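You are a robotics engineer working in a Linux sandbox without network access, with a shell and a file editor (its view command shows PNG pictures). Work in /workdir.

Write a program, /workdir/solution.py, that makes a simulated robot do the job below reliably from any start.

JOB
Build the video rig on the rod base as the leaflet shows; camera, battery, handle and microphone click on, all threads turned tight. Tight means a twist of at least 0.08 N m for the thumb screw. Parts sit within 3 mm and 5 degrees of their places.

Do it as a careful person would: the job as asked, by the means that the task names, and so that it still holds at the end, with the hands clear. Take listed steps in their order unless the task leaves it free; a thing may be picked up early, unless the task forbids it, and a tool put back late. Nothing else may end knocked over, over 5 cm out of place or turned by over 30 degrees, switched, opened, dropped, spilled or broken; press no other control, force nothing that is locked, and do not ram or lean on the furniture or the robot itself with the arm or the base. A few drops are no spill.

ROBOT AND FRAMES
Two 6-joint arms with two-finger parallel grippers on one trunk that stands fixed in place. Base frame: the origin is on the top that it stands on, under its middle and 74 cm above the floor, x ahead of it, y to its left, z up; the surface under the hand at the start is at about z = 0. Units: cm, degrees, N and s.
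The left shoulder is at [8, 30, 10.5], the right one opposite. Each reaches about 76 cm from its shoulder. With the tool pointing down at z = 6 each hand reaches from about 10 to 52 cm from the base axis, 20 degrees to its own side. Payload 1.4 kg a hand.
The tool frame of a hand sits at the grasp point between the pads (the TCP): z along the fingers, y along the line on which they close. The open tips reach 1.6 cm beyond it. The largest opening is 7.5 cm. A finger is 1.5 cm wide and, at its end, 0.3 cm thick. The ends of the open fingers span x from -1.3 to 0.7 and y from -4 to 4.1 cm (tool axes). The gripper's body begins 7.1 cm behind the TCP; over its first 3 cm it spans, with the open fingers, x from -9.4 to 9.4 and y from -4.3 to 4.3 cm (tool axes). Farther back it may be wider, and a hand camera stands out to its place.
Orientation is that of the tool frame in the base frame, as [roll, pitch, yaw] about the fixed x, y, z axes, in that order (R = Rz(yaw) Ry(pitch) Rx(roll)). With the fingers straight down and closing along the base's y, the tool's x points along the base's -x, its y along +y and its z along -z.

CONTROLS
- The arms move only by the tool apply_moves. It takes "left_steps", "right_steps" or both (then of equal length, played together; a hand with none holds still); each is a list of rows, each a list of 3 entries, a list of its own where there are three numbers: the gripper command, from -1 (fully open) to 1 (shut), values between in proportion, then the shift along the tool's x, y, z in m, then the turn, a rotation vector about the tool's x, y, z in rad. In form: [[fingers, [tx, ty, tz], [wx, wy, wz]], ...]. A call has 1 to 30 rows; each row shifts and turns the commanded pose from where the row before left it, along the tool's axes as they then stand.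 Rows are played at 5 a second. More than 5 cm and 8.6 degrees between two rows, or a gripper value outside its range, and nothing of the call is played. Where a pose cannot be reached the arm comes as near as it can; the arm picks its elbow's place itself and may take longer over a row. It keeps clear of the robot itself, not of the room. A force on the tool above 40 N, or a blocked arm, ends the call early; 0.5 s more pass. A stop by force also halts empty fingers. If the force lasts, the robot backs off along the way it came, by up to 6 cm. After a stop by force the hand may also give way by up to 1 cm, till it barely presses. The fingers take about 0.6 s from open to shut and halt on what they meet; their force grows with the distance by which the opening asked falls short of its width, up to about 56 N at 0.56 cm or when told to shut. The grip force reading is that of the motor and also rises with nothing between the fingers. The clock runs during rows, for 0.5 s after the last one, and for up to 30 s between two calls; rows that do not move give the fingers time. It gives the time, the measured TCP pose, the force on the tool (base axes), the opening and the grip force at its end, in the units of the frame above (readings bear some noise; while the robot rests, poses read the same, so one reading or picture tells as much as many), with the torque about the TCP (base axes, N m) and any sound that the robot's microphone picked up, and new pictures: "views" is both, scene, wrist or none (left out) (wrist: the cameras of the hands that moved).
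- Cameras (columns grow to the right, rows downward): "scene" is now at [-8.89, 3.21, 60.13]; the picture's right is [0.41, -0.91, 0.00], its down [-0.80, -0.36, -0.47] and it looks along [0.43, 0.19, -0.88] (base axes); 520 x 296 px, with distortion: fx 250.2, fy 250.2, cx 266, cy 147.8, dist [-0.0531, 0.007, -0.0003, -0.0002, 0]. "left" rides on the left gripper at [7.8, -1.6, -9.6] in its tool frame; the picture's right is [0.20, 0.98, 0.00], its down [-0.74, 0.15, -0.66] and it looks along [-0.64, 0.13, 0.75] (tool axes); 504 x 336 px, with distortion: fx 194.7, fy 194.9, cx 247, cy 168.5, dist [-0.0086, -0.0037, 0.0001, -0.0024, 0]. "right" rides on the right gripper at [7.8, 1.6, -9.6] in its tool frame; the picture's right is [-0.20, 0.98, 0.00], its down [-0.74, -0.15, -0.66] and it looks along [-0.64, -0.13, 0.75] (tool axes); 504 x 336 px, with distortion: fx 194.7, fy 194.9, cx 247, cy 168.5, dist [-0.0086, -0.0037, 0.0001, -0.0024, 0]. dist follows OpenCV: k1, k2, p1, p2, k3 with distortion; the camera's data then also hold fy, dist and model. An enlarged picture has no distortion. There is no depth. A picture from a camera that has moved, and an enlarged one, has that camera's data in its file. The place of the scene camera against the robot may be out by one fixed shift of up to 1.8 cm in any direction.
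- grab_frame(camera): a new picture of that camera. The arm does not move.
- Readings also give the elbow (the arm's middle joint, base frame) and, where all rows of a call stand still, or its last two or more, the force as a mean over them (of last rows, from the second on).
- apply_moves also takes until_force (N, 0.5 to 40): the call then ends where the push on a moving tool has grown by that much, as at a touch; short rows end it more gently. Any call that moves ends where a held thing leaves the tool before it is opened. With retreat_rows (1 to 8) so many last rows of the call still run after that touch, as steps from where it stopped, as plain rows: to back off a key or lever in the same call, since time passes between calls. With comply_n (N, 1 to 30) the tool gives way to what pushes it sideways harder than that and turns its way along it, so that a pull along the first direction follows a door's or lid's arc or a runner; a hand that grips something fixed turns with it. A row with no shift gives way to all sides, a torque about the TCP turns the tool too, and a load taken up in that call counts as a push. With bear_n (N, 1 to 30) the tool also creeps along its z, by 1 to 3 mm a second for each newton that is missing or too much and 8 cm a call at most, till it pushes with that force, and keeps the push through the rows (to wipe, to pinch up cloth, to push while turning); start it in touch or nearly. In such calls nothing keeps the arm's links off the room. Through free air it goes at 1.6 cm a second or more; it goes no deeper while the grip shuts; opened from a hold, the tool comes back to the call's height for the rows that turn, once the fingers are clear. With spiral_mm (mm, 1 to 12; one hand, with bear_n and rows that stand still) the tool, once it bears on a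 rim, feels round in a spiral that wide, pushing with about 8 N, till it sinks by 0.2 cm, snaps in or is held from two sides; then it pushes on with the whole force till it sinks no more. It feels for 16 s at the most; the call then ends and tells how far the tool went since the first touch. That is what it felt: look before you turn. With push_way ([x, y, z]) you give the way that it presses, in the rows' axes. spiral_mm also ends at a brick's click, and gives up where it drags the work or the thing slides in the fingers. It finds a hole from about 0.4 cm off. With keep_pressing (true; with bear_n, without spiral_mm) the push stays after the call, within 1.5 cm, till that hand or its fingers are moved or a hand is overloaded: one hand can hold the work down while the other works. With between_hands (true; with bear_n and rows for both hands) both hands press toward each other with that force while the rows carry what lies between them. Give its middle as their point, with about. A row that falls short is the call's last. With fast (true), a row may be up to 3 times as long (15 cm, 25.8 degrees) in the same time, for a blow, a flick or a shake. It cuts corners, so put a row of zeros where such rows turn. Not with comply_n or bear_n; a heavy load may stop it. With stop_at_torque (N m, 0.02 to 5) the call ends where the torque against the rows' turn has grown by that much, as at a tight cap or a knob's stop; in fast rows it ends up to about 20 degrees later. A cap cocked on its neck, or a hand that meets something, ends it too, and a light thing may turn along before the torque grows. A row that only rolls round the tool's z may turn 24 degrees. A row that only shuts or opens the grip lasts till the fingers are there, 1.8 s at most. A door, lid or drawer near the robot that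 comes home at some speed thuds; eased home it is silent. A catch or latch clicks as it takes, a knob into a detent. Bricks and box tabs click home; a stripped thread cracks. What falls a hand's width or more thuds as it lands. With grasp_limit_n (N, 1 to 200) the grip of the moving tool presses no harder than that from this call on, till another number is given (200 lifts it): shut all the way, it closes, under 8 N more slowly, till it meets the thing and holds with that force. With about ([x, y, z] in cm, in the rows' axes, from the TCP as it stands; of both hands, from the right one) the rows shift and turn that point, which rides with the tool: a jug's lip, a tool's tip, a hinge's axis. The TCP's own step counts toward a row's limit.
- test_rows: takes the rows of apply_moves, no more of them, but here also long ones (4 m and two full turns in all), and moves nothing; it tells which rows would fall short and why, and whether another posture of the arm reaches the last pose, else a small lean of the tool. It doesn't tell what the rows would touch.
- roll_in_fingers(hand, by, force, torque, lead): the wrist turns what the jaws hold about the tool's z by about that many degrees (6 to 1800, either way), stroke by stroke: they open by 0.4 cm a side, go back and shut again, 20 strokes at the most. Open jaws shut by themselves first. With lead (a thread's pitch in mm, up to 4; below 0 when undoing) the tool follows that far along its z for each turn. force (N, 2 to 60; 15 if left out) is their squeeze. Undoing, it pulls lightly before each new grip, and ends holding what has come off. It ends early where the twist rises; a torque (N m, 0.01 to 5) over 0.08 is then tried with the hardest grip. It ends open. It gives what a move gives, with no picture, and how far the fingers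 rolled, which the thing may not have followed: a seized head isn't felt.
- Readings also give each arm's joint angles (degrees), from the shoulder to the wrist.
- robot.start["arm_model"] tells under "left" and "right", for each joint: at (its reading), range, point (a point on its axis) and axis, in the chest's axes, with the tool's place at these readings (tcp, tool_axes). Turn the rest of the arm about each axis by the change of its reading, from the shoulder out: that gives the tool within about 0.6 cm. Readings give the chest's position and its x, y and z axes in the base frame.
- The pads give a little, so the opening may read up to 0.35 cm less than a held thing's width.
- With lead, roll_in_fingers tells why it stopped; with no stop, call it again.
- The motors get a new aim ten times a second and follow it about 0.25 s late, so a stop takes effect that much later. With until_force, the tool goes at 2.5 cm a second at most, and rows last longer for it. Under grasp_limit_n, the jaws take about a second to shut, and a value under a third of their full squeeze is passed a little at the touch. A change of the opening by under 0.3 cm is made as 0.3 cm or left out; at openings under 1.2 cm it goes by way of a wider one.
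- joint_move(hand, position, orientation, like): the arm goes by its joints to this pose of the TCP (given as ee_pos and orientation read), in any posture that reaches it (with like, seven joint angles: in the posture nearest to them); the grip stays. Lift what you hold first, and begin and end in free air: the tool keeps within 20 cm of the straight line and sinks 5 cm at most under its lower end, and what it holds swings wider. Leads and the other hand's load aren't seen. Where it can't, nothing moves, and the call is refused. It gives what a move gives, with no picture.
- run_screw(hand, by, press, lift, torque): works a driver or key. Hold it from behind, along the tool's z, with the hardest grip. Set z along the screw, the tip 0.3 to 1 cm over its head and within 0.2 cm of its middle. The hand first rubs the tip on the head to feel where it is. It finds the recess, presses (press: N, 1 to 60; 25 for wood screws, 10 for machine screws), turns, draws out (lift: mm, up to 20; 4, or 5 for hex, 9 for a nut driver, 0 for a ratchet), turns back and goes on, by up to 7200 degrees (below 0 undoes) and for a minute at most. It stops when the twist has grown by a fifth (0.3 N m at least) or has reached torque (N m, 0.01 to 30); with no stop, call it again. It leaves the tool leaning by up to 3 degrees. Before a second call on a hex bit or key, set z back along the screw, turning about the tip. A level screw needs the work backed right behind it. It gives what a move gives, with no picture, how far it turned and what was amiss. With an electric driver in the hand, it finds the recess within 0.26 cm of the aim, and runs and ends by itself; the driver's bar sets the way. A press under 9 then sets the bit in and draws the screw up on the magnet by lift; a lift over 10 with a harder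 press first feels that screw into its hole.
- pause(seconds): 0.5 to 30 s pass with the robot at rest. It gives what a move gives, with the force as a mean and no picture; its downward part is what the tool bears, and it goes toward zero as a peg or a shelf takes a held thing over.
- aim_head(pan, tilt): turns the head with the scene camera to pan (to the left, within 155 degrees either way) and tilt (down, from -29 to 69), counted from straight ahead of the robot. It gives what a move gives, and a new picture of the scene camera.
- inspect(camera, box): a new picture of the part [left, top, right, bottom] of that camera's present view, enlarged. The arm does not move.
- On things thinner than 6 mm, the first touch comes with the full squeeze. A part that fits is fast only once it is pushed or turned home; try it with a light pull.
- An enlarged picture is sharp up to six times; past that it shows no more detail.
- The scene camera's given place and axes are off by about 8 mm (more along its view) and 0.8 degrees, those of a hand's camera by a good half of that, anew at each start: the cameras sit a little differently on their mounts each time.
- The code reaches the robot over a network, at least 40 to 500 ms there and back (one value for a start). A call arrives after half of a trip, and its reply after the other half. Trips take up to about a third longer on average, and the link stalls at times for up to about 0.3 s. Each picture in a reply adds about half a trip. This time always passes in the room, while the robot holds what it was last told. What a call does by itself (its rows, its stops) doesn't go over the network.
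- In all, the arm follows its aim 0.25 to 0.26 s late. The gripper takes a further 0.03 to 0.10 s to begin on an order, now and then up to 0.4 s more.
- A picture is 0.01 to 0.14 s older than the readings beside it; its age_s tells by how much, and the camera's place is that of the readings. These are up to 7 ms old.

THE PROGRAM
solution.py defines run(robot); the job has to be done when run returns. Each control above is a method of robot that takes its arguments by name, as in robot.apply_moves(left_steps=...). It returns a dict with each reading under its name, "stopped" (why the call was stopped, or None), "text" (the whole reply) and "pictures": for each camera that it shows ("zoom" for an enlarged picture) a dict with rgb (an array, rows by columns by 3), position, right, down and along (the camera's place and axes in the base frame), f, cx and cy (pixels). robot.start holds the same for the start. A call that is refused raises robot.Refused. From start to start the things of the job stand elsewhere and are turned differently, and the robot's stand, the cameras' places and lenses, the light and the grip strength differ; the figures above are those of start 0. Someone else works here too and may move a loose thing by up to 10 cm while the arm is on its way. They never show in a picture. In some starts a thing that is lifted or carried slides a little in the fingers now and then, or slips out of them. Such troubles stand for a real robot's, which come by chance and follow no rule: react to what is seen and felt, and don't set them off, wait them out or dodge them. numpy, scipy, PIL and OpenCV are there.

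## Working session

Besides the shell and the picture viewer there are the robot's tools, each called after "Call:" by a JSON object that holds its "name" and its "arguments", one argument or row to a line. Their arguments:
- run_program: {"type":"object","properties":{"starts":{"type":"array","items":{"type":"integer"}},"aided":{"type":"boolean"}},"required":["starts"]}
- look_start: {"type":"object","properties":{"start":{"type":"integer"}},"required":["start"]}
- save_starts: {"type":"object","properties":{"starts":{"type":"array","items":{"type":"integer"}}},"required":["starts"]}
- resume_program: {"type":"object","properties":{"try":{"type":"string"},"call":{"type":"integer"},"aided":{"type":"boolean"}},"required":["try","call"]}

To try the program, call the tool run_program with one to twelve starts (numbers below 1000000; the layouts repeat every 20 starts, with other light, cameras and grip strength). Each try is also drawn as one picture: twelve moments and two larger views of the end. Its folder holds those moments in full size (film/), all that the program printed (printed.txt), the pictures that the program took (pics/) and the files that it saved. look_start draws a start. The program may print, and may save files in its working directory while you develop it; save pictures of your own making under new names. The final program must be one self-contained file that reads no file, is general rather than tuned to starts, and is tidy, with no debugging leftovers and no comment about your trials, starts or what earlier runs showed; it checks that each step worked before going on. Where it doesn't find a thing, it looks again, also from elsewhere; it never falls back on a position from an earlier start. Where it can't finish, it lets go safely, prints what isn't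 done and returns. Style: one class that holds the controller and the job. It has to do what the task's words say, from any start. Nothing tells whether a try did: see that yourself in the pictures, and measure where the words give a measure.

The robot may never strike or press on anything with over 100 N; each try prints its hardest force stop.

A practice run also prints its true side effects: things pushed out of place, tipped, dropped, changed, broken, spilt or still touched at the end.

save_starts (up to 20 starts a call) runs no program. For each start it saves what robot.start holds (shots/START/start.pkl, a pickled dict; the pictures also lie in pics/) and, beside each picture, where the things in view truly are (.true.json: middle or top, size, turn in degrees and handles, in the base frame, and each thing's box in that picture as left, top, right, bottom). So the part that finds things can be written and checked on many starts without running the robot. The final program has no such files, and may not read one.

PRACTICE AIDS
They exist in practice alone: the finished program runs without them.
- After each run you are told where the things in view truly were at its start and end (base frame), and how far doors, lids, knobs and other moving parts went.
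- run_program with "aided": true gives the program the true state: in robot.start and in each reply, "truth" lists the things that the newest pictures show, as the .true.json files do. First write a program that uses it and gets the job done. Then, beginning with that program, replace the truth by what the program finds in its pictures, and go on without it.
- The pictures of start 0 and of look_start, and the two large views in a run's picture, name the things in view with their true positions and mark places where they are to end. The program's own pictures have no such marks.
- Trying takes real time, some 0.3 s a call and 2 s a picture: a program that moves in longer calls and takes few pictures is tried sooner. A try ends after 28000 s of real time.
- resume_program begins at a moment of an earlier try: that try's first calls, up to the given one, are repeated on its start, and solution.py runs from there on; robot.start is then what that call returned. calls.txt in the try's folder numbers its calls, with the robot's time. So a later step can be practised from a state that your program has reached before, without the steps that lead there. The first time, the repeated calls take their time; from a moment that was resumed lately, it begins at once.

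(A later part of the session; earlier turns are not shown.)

```bash
cd /workdir; cat src/b_arm.py src/c_parts.py
```

```text
# ---------------------------------------------------------------- the robot's build

HANDS = ("left", "right")
SIDE = {"left": 1, "right": -1}
UPPER_ARM, FOREARM, WRIST_LINK, FOREARM_BEND = 26.4, 25.23, 7.4, np.radians(13.77)
FOREARM_ARCH = np.array([[0], [1.3], [1.2], [0.95], [0.7], [0.47], [0.24]])
WRIST_TO_TCP = np.array([4.4, 0, 16.6])
LOWER = np.radians([-143, -83, 24, -83, -83, -113])
UPPER = np.radians([143, 113, 168, 83, 83, 113])
FRICTION_LAG = np.radians([0.28, 0.25, 0.25, 0.22, 0.2, 0.15])
BACKLASH = np.radians([0.13, 0, 0, 0, 0, 0])
SAG_PER_NEWTON_METRE = np.radians([0, 0.06, 0.06, 0.4, 0.45, 0])
STIFFNESS = np.array([80, 80, 80, 10, 10, 10])
LINK_WEIGHTS = np.array([12.8, 9.8, 4.4, 3.9, 5.4])
GIVE = spread(0.06, 0.12)
WIDEST, EMPTY, MOST_DROOP = 7.5, 0.04, 7.0
FINGERTIP = np.array([0.17, 0, 1.6])

# Sections of a finger: z, then x of its back and front, then y of its inner and outer face.
FINGER = np.array([(1.6, -0.24, 0.59, 0, 0.21), (0.3, -1.46, 0.77, -0.03, 0.38), (-1.2, -2.72, 0.76, 0.04, 0.63),
                   (-4, -5, 0.81, 0.16, 1.74), (-5.5, -10, 0.8, 0.3, 2.4)])


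def other_hand(hand):
    return HANDS[hand == "left"]


def parked(hand):
    return np.radians([120 * SIDE[hand], 25, 65, 55, 0, 0])


def raised(joints):
    """The same swing and roll with the hand held high."""
    return joints * [1, 0, 0, 0, 0, 1] + np.radians([0, 10, 70, 65, 0, 0])


def skeleton(hand, joints):
    """A point on each joint's axis, the axes, and the tool's pose, in the robot's base frame."""
    swing, shoulder, elbow, pitch, yaw, roll = np.moveaxis(joints, -1, 0)
    plane = turn(2, swing)
    points = [np.broadcast_to([6, 30 * SIDE[hand], 10.5], plane.shape[:-1])]
    points.append(points[0] + 2 * plane[..., 0])
    for length, slope in ((UPPER_ARM, shoulder), (FOREARM, shoulder + elbow - FOREARM_BEND),
                          (WRIST_LINK, shoulder + elbow + pitch)):
        link = plane @ turn(1, slope)
        points.append(points[-1] + length * link[..., 2])
    axes = link @ turn(0, yaw) @ turn(2, roll)
    directions = [plane[..., 2]] + 3 * [plane[..., 1]] + [link[..., 0], axes[..., 2]]
    return np.stack(points + points[-1:], -2), np.stack(directions, -2), frame(points[-1] + axes @ WRIST_TO_TCP, axes)


def solve_arm(hand, tool):
    """Joint angles for tool poses in the robot's base frame."""
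    axes = tool[..., :3, :3]
    wrist = tool[..., :3, 3] - axes @ WRIST_TO_TCP - [6, 30 * SIDE[hand], 10.5]
    swing = np.arctan2(wrist[..., 1], wrist[..., 0])
    rest = turn(2, -swing) @ axes
    slope = (np.arctan2(rest[..., 0, 2], rest[..., 2, 2]) + 0.5) % (2 * np.pi) - 0.5
    out = np.hypot(wrist[..., 0], wrist[..., 1]) - 2 - WRIST_LINK * np.sin(slope)
    up = wrist[..., 2] - WRIST_LINK * np.cos(slope)
    bend = np.arccos(np.clip((out ** 2 + up ** 2 - UPPER_ARM ** 2 - FOREARM ** 2) / (2 * UPPER_ARM * FOREARM), -1, 1))
    shoulder = np.arctan2(out, up) - np.arctan2(FOREARM * np.sin(bend), UPPER_ARM + FOREARM * np.cos(bend))
    elbow = bend + FOREARM_BEND
    return np.stack([swing, shoulder, elbow, slope - shoulder - elbow, -np.arcsin(np.clip(rest[..., 1, 2], -1, 1)),
                     np.arctan2(rest[..., 1, 0], rest[..., 1, 1])], -1)


def leeway(joints):
    """Degrees left to the nearest joint limit, or till the wrist comes too near the axis of the swing."""
    slopes = np.cumsum(joints[..., 1:4], -1) - [0, FOREARM_BEND, 0]
    out = np.sin(slopes) @ [UPPER_ARM, FOREARM, WRIST_LINK]
    return np.minimum(np.degrees(np.minimum(joints - LOWER, UPPER - joints).min(-1)), 2 * (out - 9))


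def sag(hand, joints, point, weight):
    """How far the links hang below the motors' readings under their own weight and one at a point of the tool."""
    points, directions, tool = skeleton(hand, joints)
    middles = np.concatenate([(points[..., 1:4, :] + points[..., 2:5, :]) / 2,
                              carry(tool, np.array([(-4.4, 0, -11.6), (-3.4, 0, -6.6), point]))], -2)
    levers = middles[..., None, :, :] - points[..., None, :]
    arms = np.sum(np.cross(levers, -Z) * directions[..., None, :], -1) * np.triu(np.ones((6, 6)), -1)
    return arms @ np.r_[LINK_WEIGHTS, weight] / 100 * SAG_PER_NEWTON_METRE


def torques(hand, joints, point, weight):
    """The torque on each joint from a weight at a point of the tool."""
    points, directions, tool = skeleton(hand, joints)
    return np.cross(directions, carry(tool, point[..., None, :]) - points) @ Z * -weight / 100


def leeway_under(hand, joints, point, weight):
    """The leeway with such a weight, which also ends where it turns the tool too far from the motors' aim."""
    if weight < 1:
        return leeway(joints)
    yielded = torques(hand, joints, point, weight) / STIFFNESS
    droop = np.degrees(np.linalg.norm(np.sum(yielded[..., None] * skeleton(hand, joints)[1], -2), axis=-1))
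    return np.min([leeway(joints), leeway(joints - yielded), 10 * (MOST_DROOP - droop)], 0)


def lags_for(hand, joints, force):
    """How far beyond a posture the motors must aim to press down with the fingertips."""
    return torques(hand, joints, FINGERTIP, force) * (1 / STIFFNESS + SAG_PER_NEWTON_METRE)


def shortest_way(nodes, free):
    """A chain of postures from the first node to the second; its legs are checked only as they are needed."""
    lengths = np.linalg.norm((nodes[:, None] - nodes) * [1, 1, 0.8, 0.5, 0.5, 0.3], axis=2) + 0.1
    near = lengths <= np.sort(lengths)[:, :12].max(1)
    costs, checked = lengths.copy(), set()
    for attempt in range(300):
        if attempt == 25:
            costs *= near | near.T
        before = dijkstra(costs, indices=1, return_predecessors=True)[1]
        path = [0]
        while before[path[-1]] >= 0:
            path.append(before[path[-1]])
        if path[-1] != 1:
            break
        for a, b in sorted(set(zip(path, path[1:])) - checked):
            if not free(np.linspace(nodes[a], nodes[b], int(40 * lengths[a, b]))).all():
                costs[a, b] = costs[b, a] = 0
                break
            checked.add((a, b))
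        else:
            return nodes[path]
    return None


def fingers_shape(opening):
    """The two fingers as the hand's camera sees them: outlines only."""
    sections = [corners(row[1:3], row[3:] + opening / 2, row[0]) for row in FINGER[:4]]
    solids = [solid(np.vstack(pair) * [1, side, 1], "dark") for side in (1, -1) for pair in zip(sections, sections[1:])]
    for part in solids:
        part.edges = [edge[:4] + (False, 0.0) for edge in part.edges if edge[0][2] != edge[1][2] or edge[0][2] > 1.5]
    return shape(solids, 0.1)


def gripper_balls():
    """Balls that fill the shut gripper: middle, radius, and the shift along y for each cm of opening."""
    balls = []
    for z in (1.47, 1.1, 0.65, 0.1, -0.6, -1.4, -2.3, -3.3, -4.5, -5.7):
        back, front, inner, outer = (np.interp(-z, -FINGER[:, 0], FINGER[:, k]) for k in range(1, 5))
        radius = (outer - inner) / 2 + 0.02
        back -= np.interp(z, (-4.5, -3.3, 1.5), (0.6, 0.8, 0.0))
        for x in np.linspace(back + radius, front - radius, int((front - back) / (0.35 + 1.3 * radius)) + 2):
            balls += [(x, side * (inner + radius), z, radius, side / 2) for side in (1, -1)]
    balls += [(x, y, -7.1, 1.6, 0) for x in (-8.2, -5.6, -3, -0.4) for y in (-3.1, 0, 3.1)]
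    balls += [(-4.4, 0, z, 3.4, 0) for z in (-10.5, -13.5, -16.6)]
    return np.array(balls + [(0.5, 0, -11, 1.4, 0), (3, 0, -11, 1.4, 0), (5.5, 0, -11, 1.6, 0)])


GRIPPER = gripper_balls()


def hand_balls(hand, opening):
    """Middles and radii of the balls of a hand with its camera, in the tool's frame."""
    middles = GRIPPER[:, :3] + np.multiply.outer(opening, GRIPPER[:, 4])[..., None] * Y
    lens = np.broadcast_to([8.3, -1.7 * SIDE[hand], -10.3], middles.shape[:-2] + (1, 3))
    return np.concatenate([middles, lens], -2), np.r_[GRIPPER[:, 3], 2.1]


def arm_balls(hand, joints):
    """Middles and radii of the balls of an arm, from the shoulder out, and the tool's pose."""
    points, directions, tool = skeleton(hand, joints)
    links = [points[..., k, None, :] + np.outer(shares, np.ones(3)) * np.diff(points, axis=-2)[..., k, None, :]
             for k, shares in ((1, np.arange(7) / 7), (2, np.arange(7) / 7), (3, (0, 0.5)))]
    links[1] = links[1] + np.cross(links[1][..., 1:2, :] - links[1][..., :1, :], directions[..., 2:3, :]) * FOREARM_ARCH
    motor = points[..., 4:5, :] - np.array([[4.5], [7.3]]) * directions[..., 4:5, :]
    radii = np.r_[5.5, [4.3] * 6, 5.2, 4.5, [3.4] * 5, 4.2, 4.0, 3.9, 3.9]
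    return np.concatenate(links + [motor], -2), radii, tool


def stand_shape():
    """The post of the head and the feet of the arms."""
    solids = [drum(2, [(0, 6), (70, 6)], "dark", (-2, 0, 0))]
    for side in (1, -1):
        solids += [box((1.5, 10.5), both(10.5, 30 * side), (0, 2.2), "dark"),
                   drum(2, [(0, 5.5), (7, 5.5)], "dark", (6, 30 * side, 0))]
    return shape(solids, 5)


# ---------------------------------------------------------------- the rig

# The world's frame lies on the table under the middle of the rod base, with y toward the rig's front.
# Each part is modelled the way it stands on the finished rig.
BOARD = ((-10, 20.85), (-35.42, 48.42), (0, 0.8))
SCREW_BLOCKS = [(13, 1, 2.13), (13, 6.5, 2.13)]
MICROPHONE_BLOCK = (16, -10.5, 1.5)

# Where parts can stand in their holders.
SEATS = {"green": [frame((13, 15.2, 1.1))], "orange": [frame((13, 20.8, 1.1))],
         "screw": [frame((x, y, top + 0.34)) for x, y, top in SCREW_BLOCKS],
         "microphone": [frame(MICROPHONE_BLOCK, turn(2, yaw)) for yaw in (0, np.pi)]}
SEAT_DEPTHS = {"green": 1.9, "orange": 1.9, "screw": 1.0, "microphone": 0.6}

# Each part and its kind, in the order in which they are told apart best.
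PARTS = {"green filter": "green", "orange filter": "orange", "camera": "camera", "hood": "hood", "battery": "battery",
         "handle": "handle", "lens support": "support", "microphone": "microphone", "rod 1": "rod", "rod 2": "rod",
         "thumb screw 1": "screw", "thumb screw 2": "screw"}
EITHER_WAY = turn(2, [0, np.pi])
SLIPS = [(0.4, 6), (1.2, 15), (2, 40)]
RESTING, SEATED = ((0.3, 0.3, 0.1), (6, 6, 7)), ((0.12, 0.12, 0.1), 1.0)


def floor_height(spots, rim=0.3):
    (near, far), (right, left), (_, top) = BOARD
    return top * ((np.abs(spots[..., 0] - (near + far) / 2) < (far - near) / 2 + rim)
                  & (np.abs(spots[..., 1] - (left + right) / 2) < (left - right) / 2 + rim))


def window(xs, y, zs):
    return corners(xs, y, zs)[[0, 1, 3, 2]]


def walls(floor):
    """The edges round the floor of a recess, each of which shows where its wall does."""
    return [(np.array([a + 0.5 * unit(b - a), b - 0.5 * unit(b - a)]), unit(floor.mean(0) - (a + b) / 2))
            for a, b in zip(floor, np.roll(floor, -1, 0))]


def base_solids():
    rings = []
    for half, ys in ((1.75, (-1.25, 5.25)), (1.85, (-7.65, -4.55))):
        rings += [(rectangle(both(half), ys, 4.8), Z)] + walls(rectangle(both(half), ys, 4.25))
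    for x in (-3, 3):
        rings += [(circle((x, 7.4, 4.8), 0.26, 2, 12), Z), (circle((x, 9, 3), 0.78, 1), Y)]
    return [box(both(4.6), both(9), (0.8, 4.8), "dark", 0, rings), box(both(5.8), (-8.5, 8), (0.8, 1.15), "dark", 0.15)]


def holder_solids():
    x, y, top = MICROPHONE_BLOCK
    solids = [box((8.8, 17.2), (13, 23), (0.8, 2.93), "dark", 0.1),
              box(both(1.6, x), both(2, y), (0.8, top), "dark", 0.08, [(rectangle(both(0.85, x), both(0.9, y), top), Z)])]
    solids += [box(both(1.2, x), both(1.2, y), (0.8, top), "dark", 0.08, [(circle((x, y, top), 0.34, 2, 12), Z)])
               for x, y, top in SCREW_BLOCKS]
    return solids + [box((2.77, 10), both(0.39, y), (0.8, 1.9), "dark", 0.15) for y in (33, 43)]


def bench_shapes(fixtures):
    """The board with what is fixed on it, to be seen, and the fixtures alone, to be kept clear of."""
    return shape(fixtures + [box(*BOARD, "board")]), shape(fixtures, 5)


def keep_out_shape():
    """The room around the leaflet and the leads."""
    leaflet = np.vstack([corners((27.2, 50), (-20, 34), (0, 2.5)), corners((40, 50), (-20, 34), 28)])
    return shape([solid(leaflet, "white"), box((-8, 30), (-50, -38.5), (0, 1.2), "white"),
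                  box((-8, 30), (52.5, 61), (0, 1.2), "white")], 5)


def pinches(middle, closing, width, cost=0.0, depths=(0.9, 0.1)):
    """Grasps across a width from all round: the tool's poses in the part's frame, widths and costs."""
    first = unit(np.cross(closing, Y if abs(closing[1]) < 0.9 else X))
    out = []
    for angle, flip, depth in itertools.product(np.radians(np.arange(0, 360, 7.5)), (1, -1), depths):
        ahead = np.cos(angle) * first + np.sin(angle) * np.cross(closing, first)
        axes = np.c_[np.cross(flip * closing, ahead), flip * closing, ahead]
        out.append((frame(np.array(middle) - depth * ahead, axes), width, cost + 0.5 * depth + 4 * max(0, depth - 1)))
    return out


def round_pinches(middle, width, cost=0.0, depths=(0.9,)):
    """Grasps across a barrel that lies along y, coming at it from the side."""
    every = [grasp for angle in np.radians(np.arange(0, 180, 15))
             for grasp in pinches(middle, turn(1, angle) @ X, width, cost, depths)]
    return [grasp for grasp in every if np.isclose(abs(grasp[0][1, 2]), np.sin(np.radians([0, 15, 30, 45]))).any()]


def kind_of_part(solids, key, rests, falls, grasps, spins=np.eye(3)[None], unsteady=0.0, clearance=1.1, axis=None,
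                 faintest=0.5, weight=0.0, hollow=None):
    """A kind of part: its shape, the solid to look for, the ways it lies, its grasps and its symmetry."""
    model = shape(solids)
    matter = model if hollow is None else shape(hollow, 5)
    poses, widths, costs = (np.array(column) for column in zip(*grasps))

    def clear(which, tests):
        for aside, back, wider in tests:
            middles, radii = hand_balls("left", widths[which] + wider)
            points = carry(poses[which] @ frame((aside, 0, -back)), middles)
            room = gaps(matter, points.reshape(-1, 3), np.tile(radii, len(points)), 0.1)
            which = which[room.reshape(len(points), -1).min(1) > 0]
        return which
    free = clear(np.arange(len(poses)), [(0, back, 0.3) for back in (0, 1, 2.5)])
    costs = costs + 3 * ~np.isin(np.arange(len(poses)), clear(free, [(aside, -0.05, 0.18) for aside in (0.1, -0.1)]))
    return SimpleNamespace(model=model, key=key, rests=rests, falls=falls, grasps=poses[free], widths=widths[free],
                           costs=costs[free], unsteady=unsteady, opening=lambda width: np.minimum(width + clearance, WIDEST),
                           spins=frame(axes=spins), axis=axis, faintest=faintest, weight=weight,
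                           hull=np.vstack([thinned(model.skin, 50).at, model.points[ConvexHull(model.points).vertices][::2]]))


def without_spin(kind, cov):
    """Covariance of a part's pose without the turn that changes nothing."""
    kept = np.ones(6) if kind.axis is None else 1 - np.eye(6)[3 + kind.axis]
    return cov * np.outer(kept, kept)


def looseness(kind, pose, shift, degrees):
    return without_spin(kind, about_middle(kind.model, pose, shift, degrees))


def rod_kind():
    solids = [drum(1, [(-7, 0.63), (-6.88, 0.75), (6.88, 0.75), (7, 0.63)], "steel")]
    grasps = [grasp for y, cost in ((0, 0.3), (1.5, 0), (-1.5, 0), (3, 0.5), (-3, 0.5))
              for grasp in pinches((0, y, 0), X, 1.5, cost, (1.0, 1.2))]
    spins = np.vstack([turn(1, angle) @ EITHER_WAY for angle in np.radians((0, 15, -15, 30, -30))])
    return kind_of_part(solids, 0, [-Z], [], [grasp for grasp in grasps if grasp[0][2, 2] < -0.5], spins, axis=1, faintest=0.35)


def screw_kind():
    solids = [drum(2, [(0.23, 0.9), (0.29, 0.96), (1.34, 0.96), (1.4, 0.9)], "red"),
              drum(2, [(-0.34, 0.48), (0.23, 0.48)], "red"), drum(2, [(-1.3, 0.23), (-0.34, 0.23)], "steel")]
    grasps = pinches((0, 0, 0.85), Y, 1.9, 0, (1.0, 1.25))
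    grasps += [grasp for grasp in pinches((0, 0, -1.12), Y, 0.46, 0.5, (1.1, 1.25)) if abs(grasp[0][2, 2]) < 0.4]
    grasps += [grasp for grasp in pinches((0, 0, 0.05), Z, 2.7, 2.5, (1.2,)) if grasp[0][0, 2] > 0.999]
    return kind_of_part(solids, 0, [X], [unit(X - 0.42 * Z), Z], grasps, turn(2, np.radians(np.arange(0, 360, 15))), axis=2)


def support_kind():
    rings = [(circle((x, 0.9 * y, 1.3), 0.79, 1), y * Y) for x in (-3, 3) for y in (-1, 1)]
    solids = [box(both(4.3), both(0.9), (0, 2.6), "red", 0.12, rings), box(both(1.38), both(0.59), (2.4, 4), "black", 0.15)]
    grasps = pinches((0, 0, 1.7), Y, 1.8, 0, (0.7, 1.1)) + pinches((0, 0, 3.3), X, 2.76, 2, (1.0,))
    grasps += [grasp for x in (-3.2, 3.2) for grasp in pinches((x, 0, 1.3), Z, 2.6, 3, (1.1,))]
    return kind_of_part(solids, 0, [-Z], [Y, X], grasps, EITHER_WAY)


def hood_kind():
    bores = [(circle((x, 0, 1.3), 0.8, 1), -Y) for x in (-3, 3)]
    slots = [(rectangle(both(3.62), both(0.39, y), 9.85), Z) for y in (0.87, 2.67)]
    flare = np.vstack([corners(both(4.08), 3.53, (2.63, 9.7)), corners(both(5.34), 6.34, (2.24, 10.41))])
    solids = [box(both(4.3), (0, 4.2), (0, 2.6), "dark", 0.05, bores),
              box(both(4.08), (0, 3.53), (2.6, 9.85), "black", 0, slots + [(window(both(2.85), 0, (3.6, 9.07)), -Y)]),
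              solid(flare, "black")]
    hollow = [solids[0], box(both(4.08), (0, 3.53), (2.6, 3.6), "black"), box(both(4.08), (0, 3.53), (9.07, 9.85), "black")]
    hollow += [box(xs, (0, 3.53), (3.6, 9.07), "black") for xs in ((-4.08, -2.85), (2.85, 4.08))]
    hollow += [solid(np.vstack([flare[wall], flare[wall] + 0.2 * inward]), "black")
               for wall, inward in (([0, 1, 4, 5], X), ([2, 3, 6, 7], -X), ([0, 2, 4, 6], Z), ([1, 3, 5, 7], -Z))]
    grasps = []
    for middle, closing, width, cost, way in (
            ((0, 3.17, 9.9), Y, 6.34, 0, -Z), ((3.9, 3.17, 6.3), Y, 6.34, 2, -X), ((-3.9, 3.17, 6.3), Y, 6.34, 2, X),
            ((0, 2.1, 0.9), Y, 4.2, 3, Z), ((0, 0.9, 9.46), Z, 0.78, 3, Y), ((0, 0.9, 1.8), Z, 3.6, 3, Y),
            ((3.47, 0.9, 6.3), X, 1.23, 3, Y), ((-3.47, 0.9, 6.3), X, 1.23, 3, Y), ((0, 5.4, 10.07), unit(Z - 0.25 * Y), 0.25, 3, -Y),
            ((4.81, 5.4, 6.3), unit(X - 0.45 * Y), 0.25, 3, -Y), ((-4.81, 5.4, 6.3), unit(X + 0.45 * Y), 0.25, 3, -Y)):
        grasps += [grasp for grasp in pinches(middle, closing, width, cost, (0.1 if width > 6 else 0.6,)) if grasp[0][:3, 2] @ way > 0.6]
    falls = [-Y, Y, unit(X - 0.16 * Y), unit(-X - 0.16 * Y), unit(Z - 0.09 * Y)]
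    return kind_of_part(solids, 1, [-Z], falls, grasps, hollow=hollow, weight=0.6)


def filter_kind(colour):
    rings = [(window(both(2.93), 0.3 * y, (0.68, 6.32)), y * Y) for y in (-1, 1)] + walls(window(both(2.93), 0, (0.68, 6.32)))
    plate = np.vstack([corners(both(3.5), both(0.3), (0.2, 7.03)), corners(both(3.3), both(0.1), 0)])
    solids = [box(both(1.6), both(0.3), (6.8, 9.4), colour, 0.03), solid(plate, colour, 0, rings)]
    grasps = pinches((0, 0, 8.5), Y, 0.6, 0, (0.6,)) + pinches((0, 0, 8.5), X, 3.2, 1, (0.6,))
    return kind_of_part(solids, 0, [Y], [], [grasp for grasp in grasps if grasp[0][2, 2] < 0.1], EITHER_WAY, 0, 0.7)


def camera_kind():
    vents = [(window(2.8, both(0.115, y), (4.8, 6)), X) for y in np.arange(-2.935, -0.9, 0.5)]
    solids = [box(both(2.8), both(3.6), (0, 6.6), "white", 0.5, vents)]
    solids += [drum(1, [(a, 2.4), (b, 2.4)], colour, (0, 0, 3.35))
               for a, b, colour in ((3.6, 9.98, "black"), (9.98, 10.57, "orange"), (10.57, 11.3, "black"))]
    solids += [foot(1.72, (-2.02, 4.4), 0, "dark"), box(both(2.08), (-3.61, -3.5), (2, 5.77), "dark"),
               box(both(1.58), both(2.2), (6.6, 7.18), "dark", 0.08, [(rectangle(both(0.96), both(1.68), 7.18), Z)])]
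    grasps = [grasp for y, cost in ((4.9, 1.5), (6, 2.2), (7.3, 3.5), (8.6, 6)) for grasp in round_pinches((0, y, 3.35), 4.8, cost)]
    return kind_of_part(solids, 1, [-X, -Z], [X], grasps + pinches((0, 2.2, 4.2), X, 5.6, 0, (0.1,)), weight=4.4)


def battery_kind():
    solids = [box(both(2.6), both(2), (0, 7), "blue", 0.4), foot(1.8, both(1.52), 0, "dark", 0.6, 0.25)]
    grasps = [grasp for z, cost in ((3.5, 0), (5.3, 0.3)) for closing, width in ((X, 5.2), (Y, 4))
              for grasp in pinches((0, 0, z), closing, width, cost)]
    return kind_of_part(solids, 0, [X, Y, -Z], [Z], grasps, EITHER_WAY, weight=2.8)


def handle_kind():
    solids = [box(both(1.19), both(4.8), (2.8, 4.8), "brown", 0.6), box(both(1.3), both(2), (0, 0.41), "dark", 0.08),
              box(both(0.76), both(0.91), (0.3, 2.9), "dark", 0.15), foot(0.9, both(1.6), 0, "dark", 0.6, 0.25),
              box(both(1.18), both(1.28), (4.75, 5.4), "dark", 0.08, [(rectangle(both(0.85), both(0.87), 5.4), Z)])]
    grasps = pinches((0, 0, 3.8), X, 2.38)
    for y in (-3, 3):
        grasps += pinches((0, y, 3.8), Z, 2, 1.5, (0.9, 0.4)) + pinches((0, y, 3.8), X, 2.38, 1, (0.6,))
    return kind_of_part(solids, 0, [X, -Z], [Z], grasps, EITHER_WAY, 2.0, weight=0.6)


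def microphone_kind():
    axis = (0, 0, 2.47)
    solids = [drum(1, [(-5.26, 0.98), (0.09, 0.98)], "black", axis),
              drum(1, [(0.09, 0.98), (0.43, 1.35), (3.47, 1.35), (3.97, 0.84)], "foam", axis),
              box(both(0.6), both(1.1), (0.39, 1.48), "red", 0.15), box(both(1.02), both(1.11), (0, 0.36), "dark", 0.08),
              foot(0.81, both(0.87), 0, "dark", 0.6, 0.23)]
    grasps = [grasp for y, width, cost in ((-1.2, 1.96, 0), (-2.1, 1.96, 0.3), (-3.1, 1.96, 0.7), (-4.1, 1.96, 1.5), (2.2, 2.7, 2))
              for grasp in round_pinches((0, y, 2.47), width, cost, (0.9, 1.2))]
    return kind_of_part(solids, 1, [X, -X], [-Z, Z], grasps)


# The leaflet's steps in order: the part's kind, what carries it, its place on that, and the way it comes in from.
STEPS = {
    "far rod": ("rod", "base", (3, 10.5, 3), 5.5 * Y),
    "near rod": ("rod", "base", (-3, 10.5, 3), 5.5 * Y),
    "far thumb screw": ("screw", "base", (3, 7.4, 5.2), 0.9 * Z),
    "near thumb screw": ("screw", "base", (-3, 7.4, 5.2), 0.9 * Z),
    "lens support": ("support", "base", (0, 11.4, 1.7), 7.0 * Y),
    "camera": ("camera", "base", (0, 0.8, 4.8), 0.6 * Z),
    "hood": ("hood", "base", (0, 13.7, 1.7), 3.8 * Y),
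    "green filter": ("green", "hood", (0, 0.87, 2.85), 7.0 * Z),
    "orange filter": ("orange", "hood", (0, 2.67, 2.85), 7.0 * Z),
    "battery": ("battery", "base", (0, -6.1, 4.8), 0.6 * Z),
    "handle": ("handle", "camera", (0, 0, 7.18), 0.6 * Z),
    "microphone": ("microphone", "handle", (0, 0, 5.4), 0.6 * Z),
}

# Where the fingertips press a part that clicks on, and how far apart they stand for that.
PRESS_POINTS = {"camera": ((0, 0.8, 7.18), 0.0), "battery": ((0, 0, 7), 0.0), "handle": ((0, 0, 5.4), 0.0),
                "microphone": ((0, -0.55, 3.35), 0.9)}


def kinds_of_parts():
    return {"rod": rod_kind(), "screw": screw_kind(), "support": support_kind(), "camera": camera_kind(),
            "hood": hood_kind(), "green": filter_kind("green"), "orange": filter_kind("orange"),
            "battery": battery_kind(), "handle": handle_kind(), "microphone": microphone_kind()}


APPROACH, REGRASP, HANDOVER = 4.0, 4.0, 0.5


def make_place(offset, out=Z, depth=0.0, origin=np.eye(4), **more):
    """Where a part may be put on a carrier: the way out, how deep it sits, and how steeply the tool must point down."""
    plain = dict(final=False, cost=0.0, steepness=0.5, lean=0, carrier="bench", step=None)
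    return SimpleNamespace(pose=origin @ offset, offset=offset, out=out, depth=depth,
                           way=(depth + 1.5) * origin[:3, :3] @ out, **{**plain, **more})


def place_costs(place):
    return np.where(place.room > 0.02, place.reach + 0.2 / place.room.clip(0.02, 0.5) - 0.4, np.inf)


def room_between(giver, grasps, widths, openings):
    """The room between two hands on one part while either of them opens and backs away."""
    hands, least = (giver, other_hand(giver)), np.inf
    for mover, share, back in ((0, 0, 0), (0, 1, 0), (1, 1, 0), (0, 0.5, 0), (1, 0.5, 0), (0, 1, 1.5), (1, 1, 1.5)):
        moving = np.eye(2)[mover]
        (first, radii), (second, _) = map(hand_balls, hands, widths + share * moving * (openings - widths))
        between = cdist(carry(grasps[0], first - back * moving[0] * Z), carry(grasps[1], second - back * moving[1] * Z))
        least = min(least, (between - 1.1 * (radii + radii[:, None])).min())
        if least < 0.2:
            break
    return least


def room_between_arms(hands, postures):
    """The least room between each arm and the other arm with its hand, over some postures of both."""
    arms, wholes = [], []
    for hand, joints in zip(hands, postures):
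        (links, link_radii, tools), (middles, radii) = arm_balls(hand, joints), hand_balls(hand, WIDEST)
        arms.append((links.reshape(-1, 3), np.tile(link_radii, len(joints))))
        wholes.append((np.concatenate([links, carry(tools, middles)], 1).reshape(-1, 3), np.tile(np.r_[link_radii, radii], len(joints))))
    return min((cdist(arm[0], whole[0]) - arm[1][:, None] - whole[1]).min() for arm, whole in zip(arms, wholes[::-1]))
```

```bash
cd /workdir; cat src/d_belief.py
```

```text
# ---------------------------------------------------------------- the controller

class RigBuilder:
    """Keeps one joint estimate of the arms, cameras and parts, and builds the rig with it."""

    def __init__(self, robot):
        self.robot = robot
        self.rng = np.random.default_rng(0)
        self.kinds = kinds_of_parts()
        self.stand, self.keep_out = stand_shape(), keep_out_shape()
        self.bench, self.furniture = bench_shapes(base_solids() + holder_solids())
        self.building_room = shape([box(both(7), (-12, 27), (0, 20), "white")], 5)
        self.slots, self.parents, self.values, self.cov = {}, {}, {}, np.zeros((0, 0))
        self.parts, self.entered, self.placed, self.tight, self.snaps = {}, {}, {}, set(), 0
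        self.doing, self.mishaps, self.fumbles, self.false_leads, self.last_seen = (None, None), {}, [], [], {}
        self.lenses, self.board = dict(robot.start["pictures"]), {}
        self.motors, self.grip = {}, {hand: -1.0 for hand in HANDS}
        self.margin, self.headroom = 4.0, 0.0
        self.note(robot.start)
        self.aims = dict(self.motors)
        self.add("stand", "bench", np.eye(4), spread([2, 2, 0.3], [0.8, 0.8, 2]))
        self.add("base", "bench", np.eye(4), np.zeros((6, 6)))
        for hand in HANDS:
            mount = inverse(self.tool_reading(hand)) @ make_view(self.lenses[hand]).given
            self.add(hand + " arm", "stand", np.zeros(6), np.radians(1.6) ** 2 * np.eye(6))
            self.add(hand, hand + " arm", np.eye(4), GIVE)
            self.add(hand + " camera", hand, mount, spread([0.3, 0.3, 0.7], 0.5))

    # ------------------------------------------------------------ the estimate

    def add(self, name, parent, value, cov):
        """Enter a pose on its parent, or an arm's joint offsets, in the estimate."""
        if name not in self.slots:
            self.slots[name] = slice(len(self.cov), len(self.cov) + 6)
            self.cov = np.pad(self.cov, (0, 6))
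        slot = self.slots[name]
        self.cov[slot] = self.cov[:, slot] = 0
        self.cov[slot, slot] = cov
        self.parents[name], self.values[name] = parent, value

    def locate(self, name):
        """A pose in the world, and the rates at which the estimate's errors twist it."""
        if name == "bench":
            return np.eye(4), np.zeros((6, len(self.cov)))
        pose, rates = self.locate(self.parents[name])
        step, own = self.values[name], np.eye(6)
        if step.ndim == 1:
            hand = name.split()[0]
            points, axes, step = skeleton(hand, self.joints(hand))
            own = np.vstack([(np.cross(axes, step[:3, 3] - points) @ step[:3, :3]).T, (axes @ step[:3, :3]).T])
        rates = adjoint(inverse(step)) @ rates
        rates[:, self.slots[name]] += own
        return pose @ step, rates

    def pose(self, name):
        return self.locate(name)[0]

    def relation(self, name, base):
        """One pose as seen from another, with its rates."""
        (pose, rates), (origin, origin_rates) = self.locate(name), self.locate(base)
        seen = inverse(origin) @ pose
        return seen, rates - adjoint(inverse(seen)) @ origin_rates

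    def attach(self, name, parent):
        """From now on the part rides on another parent."""
        change = np.eye(len(self.cov))
        self.values[name], change[self.slots[name]] = self.relation(name, parent)
        self.cov = change @ self.cov @ change.T
        self.parents[name] = parent

    def relabel(self, name, spin):
        """Turn the frame of a part back by one of its symmetries."""
        slot, change = self.slots[name], adjoint(spin)
        self.values[name] = self.values[name] @ inverse(spin)
        self.cov[slot] = change @ self.cov[slot]
        self.cov[:, slot] = self.cov[:, slot] @ change.T

    def slack(self, name, shift, degrees):
        """Covariance of how a part may have moved: between the pads, along its opening, or over the table."""
        kind = self.parts[name]
        if self.parents[name] in HANDS:
            free, origin = (1, 0, 1, 0, 1, 0), inverse(self.values[name])
        elif name in self.entered:
            place = self.entered[name].to
            free, origin = np.r_[place.out, 0, 0, 0] + (place.depth < 0.8), frame(kind.model.middle)
        else:
            free, origin = (1, 1, 0, 0, 0, 1), frame(kind.model.middle, self.pose(name)[:3, :3].T)
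        most = np.repeat([shift, degrees], 3)
        cov = spread(*np.where(free, most, np.minimum(most / 5, np.repeat([0.06, 2], 3))).reshape(2, 3))
        return without_spin(kind, adjoint(origin) @ cov @ adjoint(origin).T)

    def doubt(self, name, shift, degrees):
        """Allow for a part having moved by about so much."""
        self.cov[self.slots[name], self.slots[name]] += self.slack(name, shift, degrees)

    def absorb(self, rates, info, pull):
        """Take in a measurement of a twist, given in information form."""
        cross = self.cov @ rates.T
        gain = cross @ np.linalg.inv(np.eye(6) + info @ rates @ cross)
        change = gain @ pull
        self.cov -= gain @ info @ cross.T
        self.cov = (self.cov + self.cov.T) / 2
        for name, slot in self.slots.items():
            value = self.values[name]
            self.values[name] = value + change[slot] if value.ndim == 1 else value @ from_twist(change[slot])

    def ground(self, name):
        """Take in that a loose part neither floats nor sinks into what it lies on."""
        solids = self.model(name).solids
        points = np.vstack([part.points for part in solids])
        rounding = np.concatenate([np.full(len(part.points), part.rounding) for part in solids])
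        for highest in (0.4, -0.02, -0.02, -0.02):
            pose, rates = self.locate(name)
            at = carry(pose, points)
            room = at[:, 2] - rounding - floor_height(at, -0.4)
            propped = min(gaps(model, carry(inverse(place), at), rounding, 0.3).min() for model, place in self.obstacles([name]))
            if room.min() > highest or room.min() < -0.6 or propped < min(room.min(), 0.3):
                break
            rise = np.r_[pose[2, :3], np.cross(points[room.argmin()], pose[2, :3])]
            self.absorb(rates, np.outer(rise, rise) / 0.03 ** 2, -rise * room.min() / 0.03 ** 2)

    def note(self, reply):
        """Take in the readings of a reply."""
        self.reply = reply
        self.snaps += str(reply.get("heard")).count("snap") - str(reply.get("heard")).count("pop")
        for hand in HANDS:
            angles = np.radians(reply[hand + "_joint angles"])[[0, 1, 3, 4, 5, 6]] - [0, 0, 0, 0, np.pi / 2, 0]
            angles[[0, 4, 5]] *= -SIDE[hand]
            motors = (angles + solve_arm(hand, self.tool_reading(hand))) / 2
            if hand in self.slots:
                kept, slot = np.exp(-np.linalg.norm(motors - self.motors[hand]) / 0.5), self.slots[hand]
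                self.values[hand] = from_twist(kept * to_twist(self.values[hand]))
                self.cov[slot] *= kept
                self.cov[:, slot] *= kept
                self.cov[slot, slot] += (1 - kept ** 2) * GIVE
            self.motors[hand] = motors
        return reply

    def tool_reading(self, hand):
        axes = Rotation.from_euler("xyz", self.reply[hand + "_orientation"], degrees=True).as_matrix()
        return frame(self.reply[hand + "_ee_pos"], axes)

    def opening(self, hand):
        return self.reply[hand + "_grip_width"]

    def burden(self, hand):
        """The middle of what a hand holds, in the tool's frame, and its weight."""
        name = self.held(hand)
        return (np.zeros(3), 0.0) if name is None else (self.middle(name, self.values[name]), self.parts[name].weight)

    def lag(self, hand):
        """How far the motors trail their aim, beyond what the burden explains."""
        return self.aims[hand] - self.motors[hand] + torques(hand, self.motors[hand], *self.burden(hand)) / STIFFNESS

    def joints(self, hand):
        """The true angles of an arm's joints."""
        motors, play = self.motors[hand], BACKLASH * np.clip(2 * self.lag(hand) / FRICTION_LAG, -1, 1)
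        return motors + self.values[hand + " arm"] + sag(hand, motors, *self.burden(hand)) - play

    def joints_for(self, hand, tools, lean=0.0):
        """Joint angles for poses of the tool, which may lean outward by some degrees to reach them."""
        tools = inverse(self.values["stand"]) @ tools @ inverse(self.values[hand])
        joints, used = solve_arm(hand, tools), 0
        for _ in range(5 * (lean > 0)):
            used = np.clip(used + 0.3 * (joints[..., 3] - UPPER[3] + 0.02), 0, np.radians(lean))
            plane = turn(2, joints[..., 0])
            axes = plane @ turn(1, -used) @ np.swapaxes(plane, -1, -2) @ tools[..., :3, :3]
            joints = solve_arm(hand, frame(tools[..., :3, 3], axes))
        return joints

    def model(self, name):
        if name in HANDS:
            return fingers_shape(self.opening(name))
        return self.bench if name == "bench" else self.parts[name].model

    def middle(self, name, pose=None):
        return carry(self.pose(name) if pose is None else pose, self.model(name).middle[None])[0]

    def held(self, hand):
        return next((name for name in self.parts if self.parents[name] == hand), None)

    def loose(self):
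        return [name for name in PARTS if name in self.parts and self.parents[name] not in HANDS and name not in self.entered]

    def surface_height(self, spots):
        """The height of the table, the board or the rod base under spots."""
        on_base = carry(inverse(self.pose("base")), np.c_[spots[:, :2], np.zeros(len(spots))])
        return np.where((np.abs(on_base[:, :2]) < (4.6, 9)).all(1), 4.8, floor_height(spots))

    def free_base(self):
        """From now on, allow for the rod base shifting on the board."""
        self.bench, self.furniture = bench_shapes(holder_solids())
        self.parts["base"] = SimpleNamespace(model=shape(base_solids()), axis=None, faintest=0.3)

    # ------------------------------------------------------------ seeing

    def take(self, camera, points=None, zoom=6.0):
        """A picture of a camera, enlarged around points of the world if there are any."""
        if points is None:
            picture = self.robot.grab_frame(camera=camera)["pictures"][camera]
        else:
            lens = self.lenses[camera]
            size = np.array(np.shape(lens["rgb"])[1::-1])
            seen = carry(inverse(self.pose(camera + " camera")), points)
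            rays = (seen[:, :2] / np.maximum(seen[:, 2:], 1)).clip(-1.5, 1.5)
            square = np.sum(rays ** 2, 1, keepdims=True)
            bent = rays * (1 + lens["dist"][0] * square + lens["dist"][1] * square ** 2)
            pixels = (lens["f"] * bent + [lens["cx"], lens["cy"]]).clip(0, size)
            half = size / 2 * np.clip(np.max(1.15 * np.ptp(pixels, axis=0) / size), 1 / zoom, 0.98)
            middle = np.clip((pixels.min(0) + pixels.max(0)) / 2, half + 1, size - half - 1)
            edges = [int(round(edge)) for edge in np.r_[middle - half, middle + half]]
            picture = self.robot.inspect(camera=camera, box=edges)["pictures"]["zoom"]
        view = make_view(picture)
        view.camera, view.board = camera, self.board.get(camera)
        return view

    def balls(self, hand):
        """The balls of an arm and its hand in the world, as they stand now."""
        arm, arm_radii, _ = arm_balls(hand, self.joints(hand))
        middles, radii = hand_balls(hand, self.opening(hand))
        return np.vstack([carry(self.values["stand"], arm), carry(self.pose(hand), middles)]), np.r_[arm_radii, radii]

    def screen(self, camera, name):
        """A test for which points, in a camera's frame, lie behind the arms or behind other things."""
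        eye = self.pose(camera + " camera")
        middles, radii = (np.concatenate(column) for column in zip(*map(self.balls, HANDS)))
        middles = carry(inverse(eye), middles)
        reach = np.linalg.norm(middles, axis=1)
        radii = radii + 0.05 + 0.004 * reach
        ahead = (reach > 6) & (name not in HANDS)
        middles, radii, reach = middles[ahead], radii[ahead], reach[ahead]
        others = [(self.model(other), inverse(self.pose(other)) @ eye) for other in ["bench", *self.parts] if other != name]

        def blocked(points):
            rays, distance = unit(points), np.linalg.norm(points, axis=1)
            along = rays @ middles.T
            inside = radii ** 2 - reach ** 2 + along ** 2
            out = np.any((inside > 0) & (along > 0) & (along - np.sqrt(inside.clip(0)) < distance[:, None]), 1)
            for model, into in others:
                out |= hidden(model, into[:3, 3], carry(into, points - 0.25 * rays), None, 0.05)
            return out
        return blocked

    def match(self, view, name, least=0.6, tries=1):
        """The best fit of a known thing to a picture, if it shows well enough."""
        seen, rates = self.relation(name, view.camera + " camera")
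        model, blocked = self.model(name), self.screen(view.camera, name)
        cov = rates @ self.cov @ rates.T + about_middle(model, seen, 0.05, 0.3)
        fits = [track(view, model, seen, cov, rng, blocked) for rng in [None] * (name in PARTS) + [self.rng] * tries]
        fit = max((fit for fit in fits if fit), key=lambda fit: fit.support - fit.surprise, default=None)
        if fit is None or fit.count < 20 or fit.share < least or fit.surprise > 24:
            return None
        if name in self.parts:
            fit.colour = colour_match(view, model, fit.pose, blocked)
            if fit.colour < self.parts[name].faintest * least:
                return None
        return fit

    def observe(self, view, name, least=0.6, tries=1):
        """Take in where a picture shows a known thing."""
        fit = self.match(view, name, least, tries)
        if fit is not None:
            model, (seen, rates) = self.model(name), self.relation(name, view.camera + " camera")
            misfit = about_middle(model, seen, 0.02, 0.1)
            if name in PARTS:
                along_ray = (model.middle - inverse(seen)[:3, 3]) * 0.035 / model.radius
                misfit[:3, :3] += np.outer(along_ray, along_ray)
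            soften = np.linalg.inv(np.eye(6) + fit.info @ misfit)
            self.absorb(rates, soften @ fit.info, soften @ (fit.info @ fit.twist + fit.pull))
        return fit

    def follow(self, views, name, slips, least=0.6):
        """Take in where pictures show a part; together they decide whether it has slipped by some cm and degrees."""
        values, cov, outcomes = self.values, self.cov, []
        showing = [self.shows(view.camera, name) > 0.2 for view in views]
        for (shift, degrees), first in [((0, 0), 0), *itertools.product(slips, range(len(views)))]:
            self.values, self.cov = dict(values), cov.copy()
            self.doubt(name, shift, degrees)
            fits = [self.observe(views[first], name, 0.78 if shift else least, 2 if shift else 1)]
            if fits[0] or not shift:
                fits += [self.observe(view, name, least) for view in views if view is not views[first]]
                score = sum(fit.support * fit.colour - fit.surprise for fit in fits if fit)
                outcomes.append((0.95 * score - 12 - degrees / 2 if shift else score, any(fits), self.values, self.cov))
            if not shift and any(fits) and all(fit and fit.share > 0.9 and fit.surprise < 6 for fit in itertools.compress(fits, showing)):
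                break
        _, seen, self.values, self.cov = max(outcomes, key=lambda outcome: outcome[0])
        return seen

    def observe_bench(self, views, slips=()):
        """Take in where pictures show the board and the rod base."""
        for view in views:
            self.observe(view, "bench")
        if "base" in self.parts:
            self.doubt("base", 0.02, 0.1)
            self.follow(views, "base", slips)

    def shows(self, camera, name):
        """The share of a part's near side that a camera can see."""
        seen, model = self.relation(name, camera + " camera")[0], self.model(name)
        points = carry(seen, facing(model, inverse(seen)[:3, 3]).at)
        view = SimpleNamespace(f=self.lenses[camera]["f"], size=np.array(np.shape(self.lenses[camera]["rgb"])[1::-1]))
        view.centre = view.size / 2
        return float(np.mean(in_picture(view, project(view, points)) & ~self.screen(camera, name)(points)))

    def outline_of(self, name, grow=0.0):
        points = carry(self.pose(name), self.model(name).points)
        return np.vstack([points + grow * way for way in (X, -X, Y, -Y)])

    def learn_board(self, view):
        """Take the board's colour in this camera as the reference for all other colours."""
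        points = carry(inverse(self.pose(view.camera + " camera")), corners(np.arange(-9, 20), np.arange(-34, 48), 0.85))
        points = points[in_picture(view, project(view, points))]
        column, row = project(view, points[~self.screen(view.camera, None)(points)]).astype(int).T
        view.board = self.board[view.camera] = np.median(view.image[row, column], 0)

    # ------------------------------------------------------------ finding things

    def aim_head(self, pan, tilt):
        before = self.lenses["scene"]
        self.lenses["scene"] = self.note(self.robot.aim_head(pan=pan, tilt=tilt))["pictures"]["scene"]
        view = make_view(self.lenses["scene"])
        error = inverse(make_view(before).given) @ self.values["scene camera"] if "scene camera" in self.slots else np.eye(4)
        self.add("scene camera", "stand", view.given @ error, spread(1.3, 0.9))
        view.camera = "scene"
        return view

    def tiles(self):
        """Two enlarged scene pictures that cover the work area."""
        return [self.take("scene", corners((-12, 22), both(19, y), 2), 2.0) for y in (-15, 29)]

    def find_bench(self):
        spots = corners(np.arange(14, 48, 0.6), np.arange(-48, 48, 0.6), 0)
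        for pan, tilt in ((0, 55), (-20, 52), (20, 52)):
            view = self.aim_head(pan, tilt)
            pixels = project(view, carry(inverse(view.given), spots))
            column, row = pixels[in_picture(view, pixels)].astype(int).T
            colours = view.image[row, column]
            warmth = np.log((colours[:, 1] + 20) / (colours[:, 2] + 20))
            view.board = np.median(colours[warmth > np.percentile(warmth, 60)], 0)
            fits = [track(view, self.bench, inverse(view.given) @ pose, spread(1.3, [1, 1, 2]), self.rng)
                    for _, pose in 2 * guesses(view, view.given, self.bench, 0, [-Z], spots[:, :2], lambda at: 0 * at[:, 0], 2)]
            fit = max((fit for fit in fits if fit), key=lambda fit: fit.support, default=None)
            if fit is None or fit.share < 0.45:
                continue
            found = view.given @ fit.pose
            self.values["stand"] = inverse(frame(found[:3, 3] * [1, 1, 0], turn(2, np.arctan2(found[1, 0], found[0, 0]))))
            self.values["scene camera"] = inverse(fit.pose @ self.values["stand"])
            views = self.tiles()
            if all([self.observe(tile, "bench", 0.45, 2) for tile in views]):
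                self.learn_board(view)
                return
        raise RuntimeError("the rod base was not found")

    def mask_known(self, view):
        """Rule out the colours of what has been found already, where it lies in the picture."""
        view.colours = None
        maps, back = colour_maps(view), inverse(self.pose(view.camera + " camera"))
        for hand in HANDS:
            middles, radii = self.balls(hand)
            for middle, radius in zip(carry(back, middles), radii):
                if middle[2] > 6:
                    for colour in LOOK_ALIKES[1]:
                        cv2.circle(maps[COLOURS.index(colour)], tuple(project(view, middle).astype(int).tolist()),
                                   int(view.f * radius / middle[2]), 0.1, -1)
        for model, pose in [(self.stand, self.values["stand"])] + self.obstacles()[2:]:
            seen = back @ pose
            for part in model.solids:
                points = carry(seen, part.points + part.rounding * np.sign(part.points - part.middle))
                if points[:, 2].min() > 2:
                    rim = cv2.convexHull(np.round(project(view, points)).astype(np.int32))
                    for colour in next(group for group in LOOK_ALIKES if part.colour in group):
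                        cv2.fillConvexPoly(maps[COLOURS.index(colour)], rim, 0.1)

    def clashes(self, kind, pose):
        """Whether a part at this pose would lie inside something else."""
        points = carry(pose, kind.hull)
        return any(np.mean(gaps(model, carry(inverse(at), points), np.zeros(len(points)), 0.1) < -0.3) > 0.25
                   for model, at in self.obstacles())

    def identify(self, view, name, near, reach):
        """Look for a part within reach of a point of the world, and enter it if it is clearly there."""
        kind, eye = self.kinds[PARTS[name]], self.pose(view.camera + " camera")
        self.mask_known(view)
        steps = np.arange(-reach, reach + 0.1, 0.3)
        poses = [pose for _, pose in guesses(view, eye, kind.model, kind.key, kind.rests + kind.falls,
                                             corners(steps, steps, 0)[:, :2] + near[:2], self.surface_height, 10)
                 if not self.clashes(kind, pose)]
        poses = [(pose, RESTING, 1.0) for pose in poses]
        poses += [(seat, SEATED, 1.2) for seat in SEATS.get(PARTS[name], []) if np.linalg.norm(seat[:2, 3] - near[:2]) < reach + 2]
        blocked, best = self.screen(view.camera, name), (0, None, None)
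        for pose, play, bonus in poses:
            fit = track(view, kind.model, inverse(eye) @ pose, looseness(kind, pose, *play), self.rng, blocked)
            if fit is not None and fit.count > 25 and fit.share > 0.74:
                colour = colour_match(view, kind.model, fit.pose, blocked)
                if colour > kind.faintest and bonus * fit.support * colour ** 2 > best[0]:
                    best = bonus * fit.support * colour ** 2, eye @ fit.pose, play
        if best[1] is None:
            return False
        self.add(name, "bench", best[1], looseness(kind, best[1], *best[2]))
        self.parts[name] = kind
        self.observe(view, name)
        if best[2] is RESTING:
            self.ground(name)
        return True

    def search(self, views, names):
        """Look for parts all over some pictures, and check each likely place in an enlarged one."""
        spots = corners(np.arange(-26, 28, 0.4), np.arange(-48, 60, 0.4), 0)[:, :2]
        for name in names:
            kind, likely = self.kinds[PARTS[name]], []
            for view in views:
                view.board = self.board[view.camera]
                self.mask_known(view)
                eye, blocked = self.pose(view.camera + " camera"), self.screen(view.camera, name)
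                likely += [(score, pose, view.camera) for score, pose in
                           guesses(view, eye, kind.model, kind.key, kind.rests + kind.falls, spots, self.surface_height, 6)
                           if not self.clashes(kind, pose)]
                likely += [(0.9 * colour_match(view, kind.model, inverse(eye) @ seat, blocked) ** 2, seat, view.camera)
                           for seat in SEATS.get(PARTS[name], [])]
            leads, tried = [], []
            for score, pose, camera in likely:
                near = carry(pose, kind.model.solids[kind.key].middle[None])[0]
                failures = sum(other == name and np.linalg.norm(near - spot) < 2 for other, spot in self.false_leads)
                leads += [(score * 0.7 ** failures, near, pose, camera)] * int(score > 0.1)
            for _, near, pose, camera in sorted(leads, key=lambda lead: -lead[0]):
                if len(tried) == 5 or any(np.linalg.norm(near - other) < 2 for other in tried):
                    continue
                zoom = self.take(camera, carry(pose, 1.3 * (kind.model.points - kind.model.middle) + kind.model.middle),
                                 6.0 if camera == "scene" else 3.0)
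                if self.identify(zoom, name, near, min(3.0, 0.6 * kind.model.radius + 0.3)):
                    break
                tried.append(near)
                self.false_leads.append((name, near))

    def missing(self):
        return [name for name in PARTS if name not in self.parts]

    def forget(self, name):
        self.last_seen[name] = self.middle(name)
        self.attach(name, "bench")
        del self.parts[name]
        self.entered.pop(name, None)
        self.placed = {step: other for step, other in self.placed.items() if other != name}
```

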